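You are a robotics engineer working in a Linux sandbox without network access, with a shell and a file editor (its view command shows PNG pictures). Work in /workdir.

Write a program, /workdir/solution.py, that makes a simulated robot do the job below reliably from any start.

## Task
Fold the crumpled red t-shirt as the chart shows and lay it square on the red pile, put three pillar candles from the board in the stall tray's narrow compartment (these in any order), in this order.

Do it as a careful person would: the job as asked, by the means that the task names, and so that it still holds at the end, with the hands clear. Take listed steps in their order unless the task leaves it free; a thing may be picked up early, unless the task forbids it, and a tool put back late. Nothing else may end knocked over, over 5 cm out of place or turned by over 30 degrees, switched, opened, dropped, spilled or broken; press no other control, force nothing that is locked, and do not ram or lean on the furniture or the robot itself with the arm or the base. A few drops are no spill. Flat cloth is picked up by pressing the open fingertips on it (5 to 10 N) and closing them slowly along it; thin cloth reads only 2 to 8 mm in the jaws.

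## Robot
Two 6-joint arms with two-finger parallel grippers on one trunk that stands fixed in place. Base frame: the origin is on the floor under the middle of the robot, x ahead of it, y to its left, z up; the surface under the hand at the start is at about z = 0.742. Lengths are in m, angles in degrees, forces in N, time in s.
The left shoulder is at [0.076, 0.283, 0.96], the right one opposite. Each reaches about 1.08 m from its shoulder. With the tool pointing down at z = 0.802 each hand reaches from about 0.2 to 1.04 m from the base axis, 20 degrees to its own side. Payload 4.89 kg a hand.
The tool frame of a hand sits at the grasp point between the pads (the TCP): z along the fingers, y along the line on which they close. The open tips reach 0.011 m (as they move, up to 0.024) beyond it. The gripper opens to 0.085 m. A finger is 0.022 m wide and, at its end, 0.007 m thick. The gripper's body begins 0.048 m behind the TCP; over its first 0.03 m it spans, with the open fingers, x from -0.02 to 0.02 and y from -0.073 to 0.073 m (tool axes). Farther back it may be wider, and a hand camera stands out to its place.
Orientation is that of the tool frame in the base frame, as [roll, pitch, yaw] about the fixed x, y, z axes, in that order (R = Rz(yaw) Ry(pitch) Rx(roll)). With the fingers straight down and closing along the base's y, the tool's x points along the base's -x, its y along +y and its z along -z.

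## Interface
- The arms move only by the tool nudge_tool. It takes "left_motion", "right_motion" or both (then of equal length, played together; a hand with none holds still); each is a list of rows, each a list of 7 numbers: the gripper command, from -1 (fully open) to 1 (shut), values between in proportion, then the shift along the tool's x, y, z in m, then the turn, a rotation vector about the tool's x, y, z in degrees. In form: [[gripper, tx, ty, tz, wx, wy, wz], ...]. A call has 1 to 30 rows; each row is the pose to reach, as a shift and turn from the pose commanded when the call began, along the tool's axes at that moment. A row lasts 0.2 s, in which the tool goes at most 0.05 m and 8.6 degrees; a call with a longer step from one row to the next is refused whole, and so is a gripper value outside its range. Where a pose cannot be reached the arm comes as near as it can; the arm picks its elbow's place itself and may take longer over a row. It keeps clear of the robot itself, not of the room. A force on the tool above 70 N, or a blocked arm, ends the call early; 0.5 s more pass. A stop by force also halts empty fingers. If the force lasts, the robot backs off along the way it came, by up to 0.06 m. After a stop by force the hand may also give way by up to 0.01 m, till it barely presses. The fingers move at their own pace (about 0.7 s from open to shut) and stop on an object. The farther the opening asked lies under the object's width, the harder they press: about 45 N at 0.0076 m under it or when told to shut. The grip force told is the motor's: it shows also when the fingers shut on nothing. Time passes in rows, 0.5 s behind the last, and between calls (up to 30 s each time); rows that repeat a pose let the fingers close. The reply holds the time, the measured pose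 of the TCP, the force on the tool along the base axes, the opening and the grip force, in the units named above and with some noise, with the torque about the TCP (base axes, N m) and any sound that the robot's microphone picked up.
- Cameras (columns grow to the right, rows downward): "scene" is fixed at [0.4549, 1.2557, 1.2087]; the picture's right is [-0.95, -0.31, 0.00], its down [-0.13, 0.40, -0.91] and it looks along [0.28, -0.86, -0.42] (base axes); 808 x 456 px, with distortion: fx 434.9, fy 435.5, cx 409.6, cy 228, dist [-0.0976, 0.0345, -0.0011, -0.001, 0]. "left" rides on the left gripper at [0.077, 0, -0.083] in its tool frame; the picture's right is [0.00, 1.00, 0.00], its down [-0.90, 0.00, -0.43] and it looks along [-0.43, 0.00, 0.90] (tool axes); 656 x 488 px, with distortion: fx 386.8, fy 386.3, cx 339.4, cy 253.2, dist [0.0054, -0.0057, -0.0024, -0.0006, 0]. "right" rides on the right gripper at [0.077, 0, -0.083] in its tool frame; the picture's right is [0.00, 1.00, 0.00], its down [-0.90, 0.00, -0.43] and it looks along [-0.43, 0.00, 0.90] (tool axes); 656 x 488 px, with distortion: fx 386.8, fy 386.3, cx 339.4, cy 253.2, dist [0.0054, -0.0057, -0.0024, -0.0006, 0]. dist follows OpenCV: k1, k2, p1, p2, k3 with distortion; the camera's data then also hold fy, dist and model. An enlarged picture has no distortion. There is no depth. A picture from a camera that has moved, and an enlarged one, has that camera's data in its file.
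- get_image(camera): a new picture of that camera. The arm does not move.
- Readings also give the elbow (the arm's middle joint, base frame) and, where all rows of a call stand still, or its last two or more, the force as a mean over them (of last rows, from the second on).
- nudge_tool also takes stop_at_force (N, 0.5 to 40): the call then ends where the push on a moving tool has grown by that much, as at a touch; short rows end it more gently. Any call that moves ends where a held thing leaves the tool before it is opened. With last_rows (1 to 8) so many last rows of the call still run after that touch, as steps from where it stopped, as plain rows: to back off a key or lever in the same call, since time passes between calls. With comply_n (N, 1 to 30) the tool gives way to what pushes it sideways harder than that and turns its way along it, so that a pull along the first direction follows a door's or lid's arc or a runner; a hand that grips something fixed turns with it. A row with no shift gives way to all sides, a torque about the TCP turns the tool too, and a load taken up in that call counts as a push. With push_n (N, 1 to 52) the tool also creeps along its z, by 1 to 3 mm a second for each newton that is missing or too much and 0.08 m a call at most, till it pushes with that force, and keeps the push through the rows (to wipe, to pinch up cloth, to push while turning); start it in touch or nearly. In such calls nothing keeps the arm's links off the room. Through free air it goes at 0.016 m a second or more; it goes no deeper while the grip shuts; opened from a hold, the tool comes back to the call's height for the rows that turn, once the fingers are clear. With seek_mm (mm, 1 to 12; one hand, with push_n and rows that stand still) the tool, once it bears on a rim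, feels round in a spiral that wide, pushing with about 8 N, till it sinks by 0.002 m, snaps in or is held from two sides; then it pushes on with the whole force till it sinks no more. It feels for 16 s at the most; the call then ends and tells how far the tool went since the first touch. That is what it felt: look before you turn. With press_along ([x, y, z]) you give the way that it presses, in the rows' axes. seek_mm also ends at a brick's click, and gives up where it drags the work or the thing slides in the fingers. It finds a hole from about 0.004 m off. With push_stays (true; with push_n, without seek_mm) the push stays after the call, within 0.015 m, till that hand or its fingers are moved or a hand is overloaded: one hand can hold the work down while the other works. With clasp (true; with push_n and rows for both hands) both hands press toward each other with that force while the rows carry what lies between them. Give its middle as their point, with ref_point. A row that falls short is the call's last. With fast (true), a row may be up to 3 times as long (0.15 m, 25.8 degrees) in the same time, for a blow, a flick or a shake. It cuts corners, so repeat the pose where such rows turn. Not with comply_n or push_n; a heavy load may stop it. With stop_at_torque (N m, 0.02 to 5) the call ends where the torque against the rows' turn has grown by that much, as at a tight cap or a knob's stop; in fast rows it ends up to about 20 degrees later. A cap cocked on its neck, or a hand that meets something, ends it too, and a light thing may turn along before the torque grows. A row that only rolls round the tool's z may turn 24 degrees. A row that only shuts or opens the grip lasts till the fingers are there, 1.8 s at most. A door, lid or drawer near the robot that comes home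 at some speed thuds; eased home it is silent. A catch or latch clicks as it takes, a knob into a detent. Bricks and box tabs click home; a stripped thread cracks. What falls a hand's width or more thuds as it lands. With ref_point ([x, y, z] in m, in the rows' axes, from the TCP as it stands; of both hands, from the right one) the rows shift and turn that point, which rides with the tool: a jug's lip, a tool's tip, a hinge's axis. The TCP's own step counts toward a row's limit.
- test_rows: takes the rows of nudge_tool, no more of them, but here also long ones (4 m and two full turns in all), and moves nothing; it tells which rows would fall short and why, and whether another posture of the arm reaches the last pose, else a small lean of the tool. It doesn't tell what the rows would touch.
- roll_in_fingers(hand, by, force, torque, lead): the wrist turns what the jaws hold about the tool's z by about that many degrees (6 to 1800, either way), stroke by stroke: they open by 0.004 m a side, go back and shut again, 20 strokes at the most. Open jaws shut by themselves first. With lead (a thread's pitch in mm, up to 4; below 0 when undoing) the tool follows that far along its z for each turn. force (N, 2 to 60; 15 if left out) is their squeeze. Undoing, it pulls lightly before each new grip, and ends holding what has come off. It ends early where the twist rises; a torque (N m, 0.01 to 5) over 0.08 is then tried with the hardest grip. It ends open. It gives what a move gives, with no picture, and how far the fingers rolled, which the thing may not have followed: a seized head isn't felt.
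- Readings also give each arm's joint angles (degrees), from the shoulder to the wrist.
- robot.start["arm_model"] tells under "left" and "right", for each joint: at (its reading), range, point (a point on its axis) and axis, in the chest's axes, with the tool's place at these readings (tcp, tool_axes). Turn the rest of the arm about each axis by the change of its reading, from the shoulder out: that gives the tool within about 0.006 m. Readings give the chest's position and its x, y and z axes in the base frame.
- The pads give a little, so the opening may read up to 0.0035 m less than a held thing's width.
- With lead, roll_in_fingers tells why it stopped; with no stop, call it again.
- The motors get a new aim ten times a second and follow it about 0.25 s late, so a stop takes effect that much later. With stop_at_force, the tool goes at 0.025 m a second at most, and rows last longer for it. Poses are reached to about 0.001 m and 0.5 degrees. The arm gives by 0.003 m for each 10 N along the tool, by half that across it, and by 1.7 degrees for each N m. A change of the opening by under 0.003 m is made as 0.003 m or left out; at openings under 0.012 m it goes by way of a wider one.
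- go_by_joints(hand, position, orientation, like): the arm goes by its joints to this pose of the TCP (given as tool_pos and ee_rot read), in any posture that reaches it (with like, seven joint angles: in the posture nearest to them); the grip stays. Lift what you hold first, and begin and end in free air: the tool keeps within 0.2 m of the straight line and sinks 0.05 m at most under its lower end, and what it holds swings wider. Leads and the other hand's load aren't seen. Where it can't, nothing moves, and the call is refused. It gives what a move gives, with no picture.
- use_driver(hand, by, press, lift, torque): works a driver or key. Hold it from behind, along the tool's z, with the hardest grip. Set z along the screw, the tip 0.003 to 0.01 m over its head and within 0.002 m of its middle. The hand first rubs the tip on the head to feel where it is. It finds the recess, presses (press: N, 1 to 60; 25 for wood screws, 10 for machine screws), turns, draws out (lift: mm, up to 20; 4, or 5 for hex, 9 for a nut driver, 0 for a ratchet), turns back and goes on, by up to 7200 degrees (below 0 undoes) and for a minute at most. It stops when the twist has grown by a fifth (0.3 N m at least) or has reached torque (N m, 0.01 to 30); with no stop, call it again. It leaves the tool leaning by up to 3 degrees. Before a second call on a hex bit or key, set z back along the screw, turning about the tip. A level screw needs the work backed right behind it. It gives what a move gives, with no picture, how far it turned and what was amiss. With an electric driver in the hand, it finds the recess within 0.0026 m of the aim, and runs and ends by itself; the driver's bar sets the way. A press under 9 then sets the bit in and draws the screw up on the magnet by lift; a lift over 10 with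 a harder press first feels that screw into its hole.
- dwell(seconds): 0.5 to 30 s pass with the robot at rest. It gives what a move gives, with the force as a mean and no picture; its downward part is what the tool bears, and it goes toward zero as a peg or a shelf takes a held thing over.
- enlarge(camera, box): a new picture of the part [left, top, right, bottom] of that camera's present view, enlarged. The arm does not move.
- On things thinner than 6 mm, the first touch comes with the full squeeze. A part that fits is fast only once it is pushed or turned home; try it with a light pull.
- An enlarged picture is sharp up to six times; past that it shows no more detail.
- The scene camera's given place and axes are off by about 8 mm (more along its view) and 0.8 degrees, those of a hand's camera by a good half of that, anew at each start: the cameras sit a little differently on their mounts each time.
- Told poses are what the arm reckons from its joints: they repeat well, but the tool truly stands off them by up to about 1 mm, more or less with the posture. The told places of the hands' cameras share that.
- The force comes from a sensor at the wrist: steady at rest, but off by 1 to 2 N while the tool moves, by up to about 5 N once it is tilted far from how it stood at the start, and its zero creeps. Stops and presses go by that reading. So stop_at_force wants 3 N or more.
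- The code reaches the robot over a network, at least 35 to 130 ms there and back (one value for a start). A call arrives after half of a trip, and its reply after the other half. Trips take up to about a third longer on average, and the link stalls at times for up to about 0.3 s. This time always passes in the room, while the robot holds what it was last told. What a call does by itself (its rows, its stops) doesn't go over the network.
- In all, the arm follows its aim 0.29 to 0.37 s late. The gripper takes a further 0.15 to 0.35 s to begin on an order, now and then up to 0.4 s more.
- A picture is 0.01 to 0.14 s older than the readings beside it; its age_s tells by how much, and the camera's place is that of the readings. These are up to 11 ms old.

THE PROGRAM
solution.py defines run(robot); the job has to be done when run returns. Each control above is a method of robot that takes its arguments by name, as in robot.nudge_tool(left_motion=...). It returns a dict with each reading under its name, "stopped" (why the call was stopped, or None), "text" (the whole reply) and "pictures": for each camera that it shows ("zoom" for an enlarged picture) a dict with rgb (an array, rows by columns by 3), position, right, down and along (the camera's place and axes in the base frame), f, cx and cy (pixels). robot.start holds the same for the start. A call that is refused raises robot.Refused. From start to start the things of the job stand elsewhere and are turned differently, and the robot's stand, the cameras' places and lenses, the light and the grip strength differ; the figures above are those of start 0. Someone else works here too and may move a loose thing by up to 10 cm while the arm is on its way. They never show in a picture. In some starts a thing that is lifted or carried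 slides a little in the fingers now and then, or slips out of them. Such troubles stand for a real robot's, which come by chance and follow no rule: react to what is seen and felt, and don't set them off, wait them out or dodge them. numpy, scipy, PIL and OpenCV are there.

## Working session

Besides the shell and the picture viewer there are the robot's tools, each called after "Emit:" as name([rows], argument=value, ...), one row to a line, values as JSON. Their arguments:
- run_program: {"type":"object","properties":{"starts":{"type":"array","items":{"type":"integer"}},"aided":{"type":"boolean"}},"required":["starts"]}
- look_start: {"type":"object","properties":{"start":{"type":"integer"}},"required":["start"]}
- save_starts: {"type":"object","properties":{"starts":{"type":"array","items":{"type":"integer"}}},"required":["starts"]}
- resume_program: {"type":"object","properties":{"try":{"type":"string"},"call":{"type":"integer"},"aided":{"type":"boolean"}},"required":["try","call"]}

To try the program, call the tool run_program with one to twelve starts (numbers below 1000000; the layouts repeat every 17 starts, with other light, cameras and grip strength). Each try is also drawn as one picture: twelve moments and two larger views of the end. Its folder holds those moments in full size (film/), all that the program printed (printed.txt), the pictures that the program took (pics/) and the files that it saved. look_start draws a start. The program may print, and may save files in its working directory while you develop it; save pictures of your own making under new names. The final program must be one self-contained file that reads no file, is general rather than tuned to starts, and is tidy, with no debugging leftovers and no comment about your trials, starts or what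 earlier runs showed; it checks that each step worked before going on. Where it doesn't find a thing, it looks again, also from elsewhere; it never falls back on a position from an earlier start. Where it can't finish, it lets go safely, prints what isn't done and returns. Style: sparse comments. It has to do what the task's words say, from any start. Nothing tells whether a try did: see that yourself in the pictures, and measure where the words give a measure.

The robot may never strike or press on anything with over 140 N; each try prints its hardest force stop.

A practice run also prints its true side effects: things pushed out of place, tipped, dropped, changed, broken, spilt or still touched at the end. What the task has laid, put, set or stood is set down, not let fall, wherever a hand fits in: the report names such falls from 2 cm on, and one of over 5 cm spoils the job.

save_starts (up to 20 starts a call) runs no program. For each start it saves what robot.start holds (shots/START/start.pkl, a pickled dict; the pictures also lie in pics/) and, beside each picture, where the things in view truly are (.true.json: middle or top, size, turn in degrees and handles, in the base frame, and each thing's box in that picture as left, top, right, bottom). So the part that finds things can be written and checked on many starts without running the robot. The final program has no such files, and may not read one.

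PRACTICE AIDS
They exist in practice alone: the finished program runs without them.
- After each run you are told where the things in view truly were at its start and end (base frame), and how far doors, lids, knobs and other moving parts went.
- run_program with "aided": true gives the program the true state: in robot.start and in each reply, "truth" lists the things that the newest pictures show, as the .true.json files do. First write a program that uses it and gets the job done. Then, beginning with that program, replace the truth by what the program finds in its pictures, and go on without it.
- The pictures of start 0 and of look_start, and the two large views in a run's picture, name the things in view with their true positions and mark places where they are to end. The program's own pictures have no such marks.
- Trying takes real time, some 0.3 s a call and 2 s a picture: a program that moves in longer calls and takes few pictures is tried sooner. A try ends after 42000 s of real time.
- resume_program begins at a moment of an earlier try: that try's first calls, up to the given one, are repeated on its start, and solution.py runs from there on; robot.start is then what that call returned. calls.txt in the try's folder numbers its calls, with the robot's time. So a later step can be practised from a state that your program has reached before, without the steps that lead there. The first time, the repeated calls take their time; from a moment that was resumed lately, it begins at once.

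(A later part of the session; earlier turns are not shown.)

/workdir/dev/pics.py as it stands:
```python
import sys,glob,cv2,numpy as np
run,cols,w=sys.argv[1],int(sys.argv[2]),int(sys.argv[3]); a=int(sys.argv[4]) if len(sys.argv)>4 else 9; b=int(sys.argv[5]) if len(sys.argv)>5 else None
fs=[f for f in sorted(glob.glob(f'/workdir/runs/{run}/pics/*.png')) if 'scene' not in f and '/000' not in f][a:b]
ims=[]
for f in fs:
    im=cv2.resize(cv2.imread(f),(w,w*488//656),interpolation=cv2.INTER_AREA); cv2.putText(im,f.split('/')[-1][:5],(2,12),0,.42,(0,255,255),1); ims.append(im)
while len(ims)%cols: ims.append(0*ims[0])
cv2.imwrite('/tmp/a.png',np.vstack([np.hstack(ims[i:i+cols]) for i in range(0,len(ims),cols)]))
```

View /tmp/a.png

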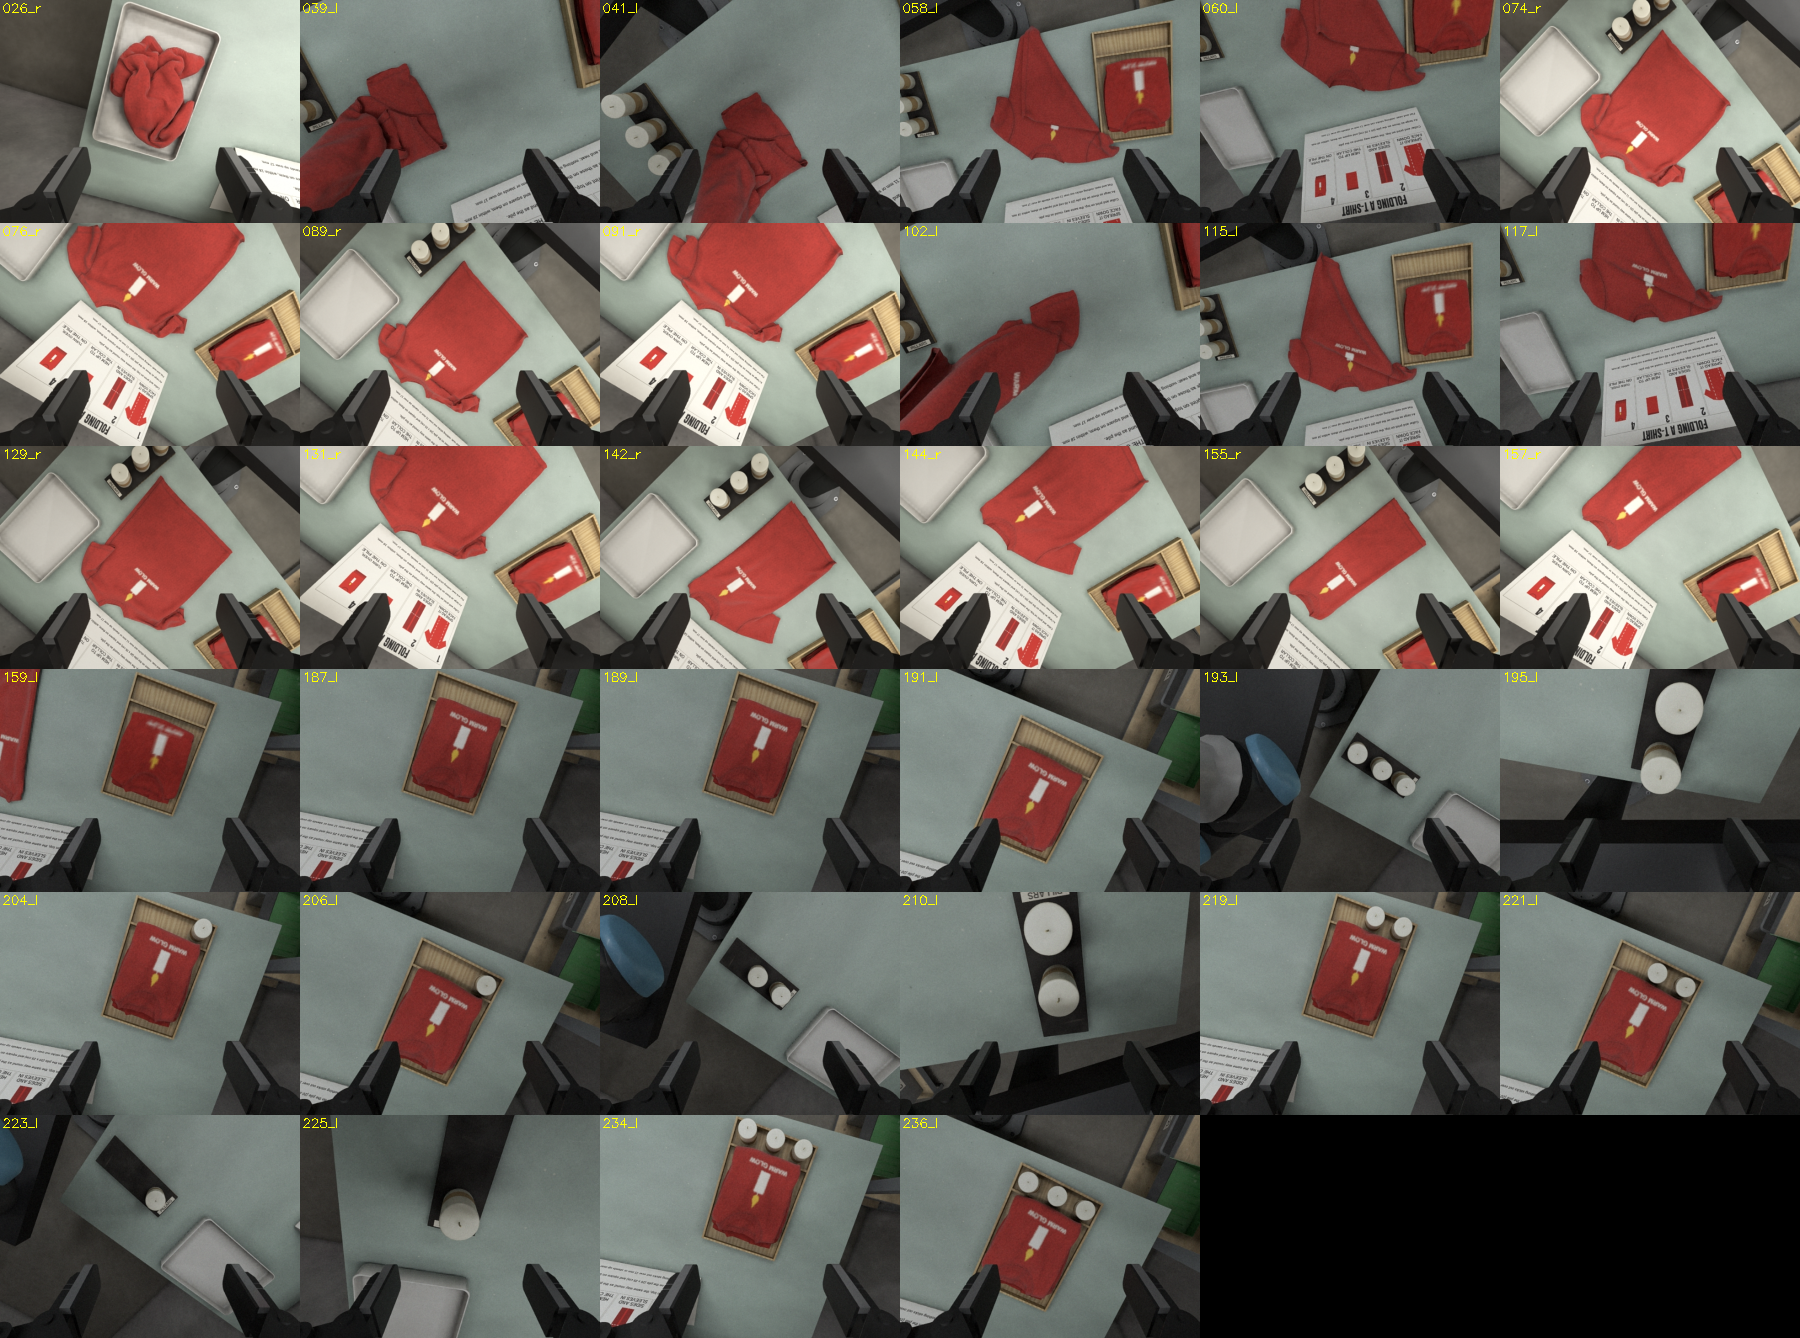

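```bash
cd /workdir; cat src/80_folding.py; sed -n 1,100p src/45_shirt.py
```

```text
# ---------------------------------------------------------------- folding

PATIENCE = 2400  # seconds for the shirt
FIRM_PINCH = 0.0022
SLANT = 32  # of a held corner against the way that it is trailed
# The way of the hands that tuck a side: outward from its fold line, and height.
TUCK = [(-0.17, 0.18), (-0.17, 0.145), (-0.08, 0.065), (-0.04, 0.035), (0.005, 0.012)]
HIGH_LIFTS = [(0, [(-0.2, 0.41), (-0.37, 0.37)]), (20, [(-0.2, 0.41), (-0.3, 0.33)]), (60, [])]  # with penalties
# The way of the hands that hold the shoulders: ahead, height and lean.
LAY_OUT = [(-0.3, 0.55, 0), (-0.452, 0.46, 0), (-0.183, 0.18, 20), (-0.063, 0.075, 25), (-0.093, 0.014, 25),
           (0, 0.012, 25), (0, 0.04, 25), (-0.03, 0.14, 20)]


class Folder(Worker):
    def __init__(self, robot):
        super().__init__(robot)
        self.slants, self.poor_ends, self.hangs_short = itertools.cycle([-SLANT, SLANT]), [], False
        self.lays, self.crease_limit = 0, 0.05

    def pair(self, place, ahead, half_span, height, lean=0.0, pinch=False):
        """A station of both hands side by side, closing along the place's heading."""
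        tips = {h: at_height(place.point(ahead, SIDE[h] * half_span), self.bench.z + height) for h in HANDS}
        return Station(tips, place.heading + 90, lean * toward(place.heading), pinch)

    def pinch(self, above, down, opening, feel=False):
        """Flat cloth is pinched firmly and slowly, to gather all its layers; a heap is felt for and nipped."""
        arms, hands, push = self.arms, list(above[-1]), 6 if feel else 9.5
        self.travel(self.alone(above[-1]), opening)
        self.holding.update(hands)
        for least in (FIRM_PINCH, FIRM_PINCH, FIRM_PINCH / 2):
            spots = {hand: down[-1][hand] for hand in hands}
            if feel:
                arms.move(hands, Step([moved(spots, -0.015 * UP)], speed=0.025), stop_at_force=4)
            else:
                self.follow([moved(levelled(spots, opening), 0.003 * UP)])
            arms.move(hands, Step(rows=3), push_n=push)
            if any(arms.pose(hand).tip[2] > spots[hand].tip[2] + 0.012 for hand in hands):
                raise Setback('the fingers came down on something else')
            closing = [] if feel else [Step(opening=gap) for gap in np.arange(opening - 0.004, 0.013, -0.004)]
            with contextlib.suppress(Setback):
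                arms.move(hands, *closing, Step(opening=0, rows=2), push_n=push)
                hands = [hand for hand in hands if arms.width(hand) < least]
            if not hands:
                return
            opening += 0.008
            arms.move(hands, Step(opening=0.015), Step([moved(arms.poses(hands), 0.03 * UP)]), Step(opening=opening))
        raise Setback('the cloth would not be pinched')

    def check_hold(self):
        if not all(map(self.arms.grips, self.holding)):
            raise Setback('the cloth is not in the fingers')

    def check_time(self):
        if self.arms.reading['time'] > PATIENCE:
            raise Setback('the shirt took too long')

    def span(self):
        return length(self.arms.pose(LEFT).tip - self.arms.pose(RIGHT).tip)

    def see_cloth(self, close=False):
        for _ in range(3):
            offsets = [(-0.03, 0)] if close else [(-0.14, 0), (0.12, 0)]
            cloth = Cloth(self.overlook(self.bench.shirt, 0.42 if close else 0.6, offsets), self.bench)
            shift, self.bench.shirt = length(cloth.middle - self.bench.shirt), cloth.middle
            if shift < 0.08:
                break
        return cloth

    def find_shirt(self):
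        bench = self.bench
        for spot in (bench.shirt, plan_relay(bench, bench.top.place.xy), bench.heap, bench.board, bench.stall.tray.xy):
            bench.shirt = spot
            with contextlib.suppress(Setback):
                return self.see_cloth(close=length(spot - bench.heap) < 0.1)
        bench.shirt = bench.stall.pile.place.xy
        raise Setback('the shirt was not found')

    def corner(self, cloth, costs):
        """A hand, a sharp corner heading into the cloth, and ways to pinch it; by a rim, closing along it."""
        bench = self.bench
        inward, blunt = cloth.corners()
        spots = cloth.outline + 0.013 * inward
        unfit = excess(0.015 - np.minimum(bench.inside(spots), bench.off_tray(spots))[:, None], 0.005)
        costs = {h: costs[h] + 50 * blunt + unfit + reach_cost(h, spots[:, None], outward(h, spots[:, None]))
                 for h in costs}
        hand = min(costs, key=lambda h: costs[h].min())
        spot, way_in = spots[costs[hand].argmin()], inward[costs[hand].argmin()]
        corner, off_rim, ways = Place(spot, bearing(way_in)), bench.clear(spot), []
        if abs(off_rim) < 0.05:
            around = toward(np.arange(0, 360, 30))
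            way_in = np.sign(off_rim) * unit(bench.clear(spot + 0.015 * around) @ around)
        for twist in range(-60, 91, 30):
            xy = spot + max(0.022 + 0.024 * abs(toward(twist)[1]) - abs(off_rim), 0) * way_in
            ways.append((abs(twist) / 10, [Station({hand: at_height(xy, bench.z + z)}, bearing(way_in) + twist,
                                                   pinch=True) for z in (0.06, 0.012)]))
        return hand, corner, ways

    def trail(self, holder, corner, ways, place, slant):
        """Let the shirt hang from one corner, then drag its lowest part straight on the table."""
        def onward(yaw):
            return [Station({holder: at_height(xy, self.bench.z + z)}, yaw) for xy, z in points]

        points = [(plan_lift(self.bench, holder, corner.xy), TRAIL[0][1])]
        points += [(place.point(ahead), z) for ahead, z in TRAIL]
        turn = wrap(place.heading + slant - corner.heading)
        above, down, *lift, lower, drag = self.route(*(
            (penalty + abs(wrap(more)) / 10,
             way + [Station({holder: way[0].tips[holder] + 0.2 * UP}, way[0].yaw)] + onward(way[0].yaw + turn + more))
            for penalty, way in ways for more in (0, -40, 40, -80, 80, -360 * np.sign(turn))), twists=[0])
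        self.pinch(above, down, 0.04, feel=True)
        self.follow(*lift)
        self.check_hold()
        self.bench.shirt = place.xy
        self.follow(lower, drag, speed=0.12)
        self.check_hold()

    def sweep(self, holder, place, way):
        """Lift the hanging shirt clear and trail it along this way."""
        points = [(plan_lift(self.bench, holder, self.arms.pose(holder).tip[:2]), TRAIL[0][1])]
        points += [(place.point(ahead), z) for ahead, z in TRAIL[:2] + way]
        first, *legs = self.route([Station({holder: at_height(xy, self.bench.z + z)}, 0) for xy, z in points],
                                  twists=range(-60, 91, 30))
        self.travel(self.alone(first[-1]))
        self.bench.shirt = place.xy
        self.follow(*legs)

    def lay_aside(self, holder):
        self.sweep(holder, plan_trail(self.bench, holder)[1], LAY_ASIDE)
        self.poor_ends = [self.arms.pose(holder).tip[:2]] if self.hangs_short else []

    def way_to_far_end(self, hand, place):
        end = place.xy
        for _ in range(3):
            cloth = Cloth(self.overlook(end, 0.42, [(-0.03, 0)], hand), self.bench)
            distances = length(cloth.outline - place.point(0.5))
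            aim, end = end, cloth.outline[distances.argmax()]
            if length(end - aim) < 0.1:
                break
        return self.route(*self.corner(cloth, {hand: -400 * distances})[2], twists=[0])

    def take_far_end(self, hand, place):
        self.hangs_short = True
        try:
            legs = self.way_to_far_end(hand, place)
        except Setback:
            self.sweep(OTHER[hand], place, LOW_TRAIL)
            legs = self.way_to_far_end(hand, place)
        self.hangs_short = False
        self.pinch(*legs, 0.04, feel=True)

    def draw(self, holder, place):
        """Stretch the shirt between the hands and draw what hangs from them onto the table."""
        def station(span, loose, ahead, height, back, higher):
            sleeve = at_height(place.point(ahead, -side * SLEEVE_GRIP), self.bench.z + height)
            to_hem = unit(at_height(place.point(back, side * (SLEEVE_TIP[1] + BODY)) - place.xy, higher))
            tips = {OTHER[holder]: sleeve, holder: sleeve + (span - loose) * to_hem}
            for tip in tips.values():
                tip[:2] += max(-OVERHANG - self.bench.inside(tip), 0) * toward(place.heading)
                under = Place(tip[:2], place.heading).point(*patch(-0.025, 0.06, 0.025, 0.01))
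                tip[2] = max(tip[2], self.bench.z + self.bench.highest(under) + 0.015)
            return Station(tips, place.heading, 30 * toward(place.heading + 40 * side))

        side = SIDE[holder]
        bar, stretch, *_ = self.route([station(self.span(), 0, *DRAW[0][1:])]
                                      + [station(DIAGONAL + 0.03, *step) for step in DRAW])
        self.travel(bar[-1], tether=self.span() + 0.005)
        self.arms.move(HANDS, Step(stretch, speed=0.025), stop_at_force=4)
        self.check_hold()
        self.bench.shirt = place.point(-0.17)
        *legs, up = self.route([station(self.span(), *step) for step in DRAW])
        self.poor_ends = [up[-1][holder].tip[:2]] if self.span() < DIAGONAL - 0.026 else []
        self.follow(*legs)
        self.release(0.05, up)
        return place

    def unfurl(self, cloth, face_down=None):
        """Take the shirt by two opposite ends; a hand that reaches across turns it over."""
        slants = dict.fromkeys(HANDS, next(self.slants))
        barred = dict.fromkeys(HANDS, 30 * (nearest(cloth.outline, self.poor_ends) < 0.07))
        if face_down:
            slants = {h: SLANT * SIDE[h] for h in HANDS}
            barred = {h: 1000 * length(cloth.outline - face_down.point(HEM, -SIDE[h] * BODY)) for h in HANDS}
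        trails = {h: plan_trail(self.bench, h, slants[h]) for h in HANDS}
        holder, corner, ways = self.corner(cloth, {h: barred[h] + 2 * cost - 15 * place.local(cloth.middle)[0]
                                                   for h, (cost, place) in trails.items()})
        self.trail(holder, corner, ways, trails[holder][1], slants[holder])
        self.take_far_end(OTHER[holder], trails[holder][1])
        return self.draw(holder, plan_draw(self.bench, holder))

    def lay_out(self, collar, goal):
        """Lift the shirt by its shoulders and lay it down from the hem on; tell whether the arms could."""
        if collar.grips is None:
            return False
        (start, half), (end, taut) = between(*collar.grips), between(*goal.point(*collar.spots.T))
        midway = Place((start.point(-0.08) + end.point(LAY_OUT[0][0])) / 2, (start.heading + end.heading) / 2)
        stations = [self.pair(start, 0, half, 0.07), self.pair(start, 0, half, 0, pinch=True),
                    self.pair(start, -0.08, taut, 0.42), self.pair(midway, 0, taut, 0.52)]
        stations += [self.pair(end, ahead, taut, height, lean) for ahead, height, lean in LAY_OUT]
        try:
            above, down, *legs, clear, up = self.route(stations, twists=range(-75, 91, 15))
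        except Setback:
            return False
        self.pinch(above, down, 0.03)
        self.follow(*legs[:3])
        self.check_hold()
        self.bench.shirt = goal.point(HEM / 2)
        self.follow(legs[3])
        self.follow(*legs[4:])
        self.release(0.03, clear, up)
        return True

    def smooth(self, cloth, shirt):
        """Slanting light deepens creases, so the limit gives a little with each refusal."""
        smooth = cloth.creases(Box(shirt.shifted(-0.27), 0.19, 0.07), [2, 7], 0.95) < self.crease_limit
        self.crease_limit += 0.004 * (not smooth)
        return smooth

    def spread(self, goal):
        """Bring the shirt to lie flat and face up; tell where, and which sides are untidy."""
        expected, cloth = None, self.find_shirt()
        for _ in range(14):
            collar = cloth.collar(expected)
            shirt, untidy = cloth.fit(collar.place if collar else goal) if expected is goal else (None, [])
            face_down = shirt if shirt and not cloth.print_place(shirt) else None
            if shirt and not face_down and self.smooth(cloth, shirt):
                return shirt, untidy
            self.lays += 1
            if collar and not face_down and self.lays < 3 and self.lay_out(collar, goal):
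                expected = goal
            else:
                self.lays = 0
                self.check_time()
                expected = self.unfurl(cloth, face_down)
            cloth = self.see_cloth()
        raise Setback('the shirt would not lie flat')

    def tuck(self, shirt, plan, high):
        """Lift the shirt along a fold line and lay it down again over its hanging side and sleeve.

        A high lift also lets the other side drop open, and may take the shirt to a better place.
        """
        def station(hands, place, out, height, stretch=0.008, pinch=False):
            spots = place.point(grips + (stretch, -stretch), side * (FOLD_LINE + out))
            return Station(dict(zip(hands, at_height(spots, self.bench.z + height))), place.heading, pinch=pinch)

        grips, side, after = np.array(TUCK_GRIPS), plan.side, after_tuck(plan.flat, plan.side, plan.drags)
        grips[1] += np.clip(0.012 - self.bench.inside(shirt.point(grips[1], side * FOLD_LINE)), 0, 0.07)
        above, down, lift, *lay, clear, up = self.route(*((penalty, [
            station(hands, shirt, 0, 0.07, 0), station(hands, shirt, 0, 0, 0, True),
            *(station(hands, plan.flat, *spot) for spot in swing_out + TUCK),
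            *(station(hands, after, *spot) for spot in ((-0.015, 0.006), (0.01, 0.014), (0, 0.14)))])
            for hands in (HANDS, HANDS[::-1]) for penalty, swing_out in (HIGH_LIFTS if high else [(0, [])])))
        self.pinch(above, down, 0.032)
        self.follow(lift)
        self.check_hold()
        self.bench.shirt = after.point(HEM / 2)
        self.follow(*lay)
        self.release(0.014, clear, up)
        return after

    def fold_sides(self):
        (shirt, untidy), tucked = self.spread(plan_layout(self.bench).flat), []
        for _ in range(7):
            if untidy:
                plan, tucked = plan_layout(self.bench, shirt, [(-untidy[0], untidy[0])], lifted=True), []
            else:
                plan = plan_layout(self.bench, shirt, itertools.permutations({1, -1} - set(tucked)))
            expected = self.tuck(shirt, plan, bool(untidy))
            tucked.append(plan.side)
            cloth, caught = self.see_cloth(), untidy[1:]
            shirt, untidy = cloth.fit(expected, tucked)
            if not shirt or not cloth.print_place(shirt):
                break
            untidy = untidy or caught
            if len(tucked) == 2 and not untidy:
                if self.smooth(cloth, shirt):
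                    return shirt
                break
        raise Setback('the sides did not fold neatly')


# ---------------------------------------------------------------- the shirt's shape
# Its frame lies between the collar's two corners and heads from hem to collar.

HEM = -0.472
PRINT = -0.163
DIAGONAL = 0.566  # from a hem corner to the other side's sleeve tip
SLEEVE_TIP = (-0.11, 0.255)
BODY = 0.172  # half widths
FOLDED = 0.096
FOLD_LINE = 0.087
SHOULDER = (-0.062, 0.14)
TUCK_GRIPS = (-0.06, -0.44)
TUCK_DRAG = 0.03
WAIST = -0.237
WAIST_GRIP = 0.057
PACKET = 0.12  # half length


def polyline(*corners, step=0.03):
    return np.concatenate([np.linspace(a, b, int(length(np.subtract(b, a)) / step) + 2)
                           for a, b in zip(corners, corners[1:])])


def mirrored(points):
    return np.concatenate([points, points * (1, -1)])


def patch(back, front, half_width, step=0.045):
    """Points all over a rectangle, as (ahead, left)."""
    axes = [np.linspace(a, b, int((b - a) / step) + 2) for a, b in ((back, front), (-half_width, half_width))]
    return np.reshape(np.meshgrid(*axes), (2, -1))


SLEEVE = polyline((-0.042, 0.157), SLEEVE_TIP, (-0.2, 0.195))
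COLLAR = mirrored(polyline((-0.026, 0), (-0.022, 0.028), (-0.002, 0.054), (-0.042, 0.15), step=0.012))
TRUNK = mirrored(polyline((-0.24, BODY), (HEM, BODY), (HEM, 0)))

# Where to take the shoulders, left and right: on the table and in the flat shirt's frame.
Collar = namedtuple('Collar', 'place grips spots')


def silhouette(tucked, untidy):
    points = np.concatenate([COLLAR, TRUNK, *(SLEEVE * (1, side) for side in tucked)])
    for side in tucked:
        points[side * points[:, 1] > FOLDED, 1] = side * FOLDED
    for side in untidy:
        points = points[side * points[:, 1] < (0.08 if -side in untidy else 0.01)]
    return points


class Cloth:
    """The shirt as seen from above."""

    def __init__(self, views, bench, on_pile=False):
        self.views, self.bench, self.z = views, bench, bench.z + 0.005 + (PILE_TOP + 0.013) * on_pile
        self.grid = grid = Grid(Place(bench.shirt, 0), 0.5, 0.5, 0.002)
        red = agreed(views, grid, self.z, lambda c: c.red, 0.9)
        red &= (on_pile | (bench.off_tray(grid.xy) > -0.005)) & (bench.off_tall(grid.xy) > -0.03)
        self.mask = ndimage.binary_fill_holes(blob(tidy(red), red))
        if self.mask.sum() * grid.cell ** 2 < 0.012:
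            raise Setback('the shirt was not found')
        self.middle = grid.xy[self.mask].mean(0)
        self.depths = grid.depth(self.mask)
        self.outline = grid.outline(self.mask)
        self.printed = grid.xy[~red & (self.depths > (0.003 if on_pile else 0.015))]

    def depth(self, xy):
        return self.grid.sample(self.depths, xy)

    def misses(self, place, shape):
        points = place.point(*shape.T)
        return self.depth(points) * (self.bench.off_tray(points) > 0) * (self.bench.inside(points) > 0)

    def flat(self, near, tucked=(), untidy=()):
        """The shirt's place, if its outline is that of a flat one with these sides tucked."""
        shape = silhouette(tucked, untidy)
        place = near.shifted(*optimize.least_squares(lambda x: self.misses(near.shifted(*x), shape), np.zeros(3),
                                                     loss='soft_l1', f_scale=0.002, x_scale=[0.01, 0.01, 3]).x)
        misses, printed = abs(self.misses(place, shape)), self.print_place(place)
        if printed and np.any(abs(np.subtract(place.local(printed.xy), (PRINT, 0))) > (0.015, 0.025)):
            return None
        return place if np.quantile(misses, 0.8) < 0.015 and misses.max() < 0.04 else None

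    def neat(self, shirt, side, tucked):
        """Whether a side has its shoulder whole, and its sleeve either open or all hidden."""
        shoulder = COLLAR[abs(side * COLLAR[:, 1] - 0.05) < 0.04]
        if self.misses(shirt, shoulder).min() < -0.016:
            return False
        if not tucked:
            return self.depth(shirt.point(-0.12, side * 0.18)) > 0
        ahead, left = shirt.local(self.outline)
        return np.max([ahead, HEM - 0.015 - ahead, side * left - FOLDED], 0)[side * left > 0].max() < 0.018

    def fit(self, near, tucked=()):
        """The flat shirt's place and its untidy sides."""
        last = tucked[-1] if tucked else 1
        for untidy in ([], [last], [-last], [1, -1]):
            shirt = self.flat(near, tucked, untidy)
```

```bash
cd /workdir; python3 dev/pics.py 078_start353 10 190 9 -12; cp /tmp/a.png /tmp/b.png; python3 dev/pics.py 078_start355 10 190 9 -12; cp /tmp/a.png /tmp/c.png; python3 dev/pics.py 078_start348 10 190 9 -12
```

```text
(no output)
```

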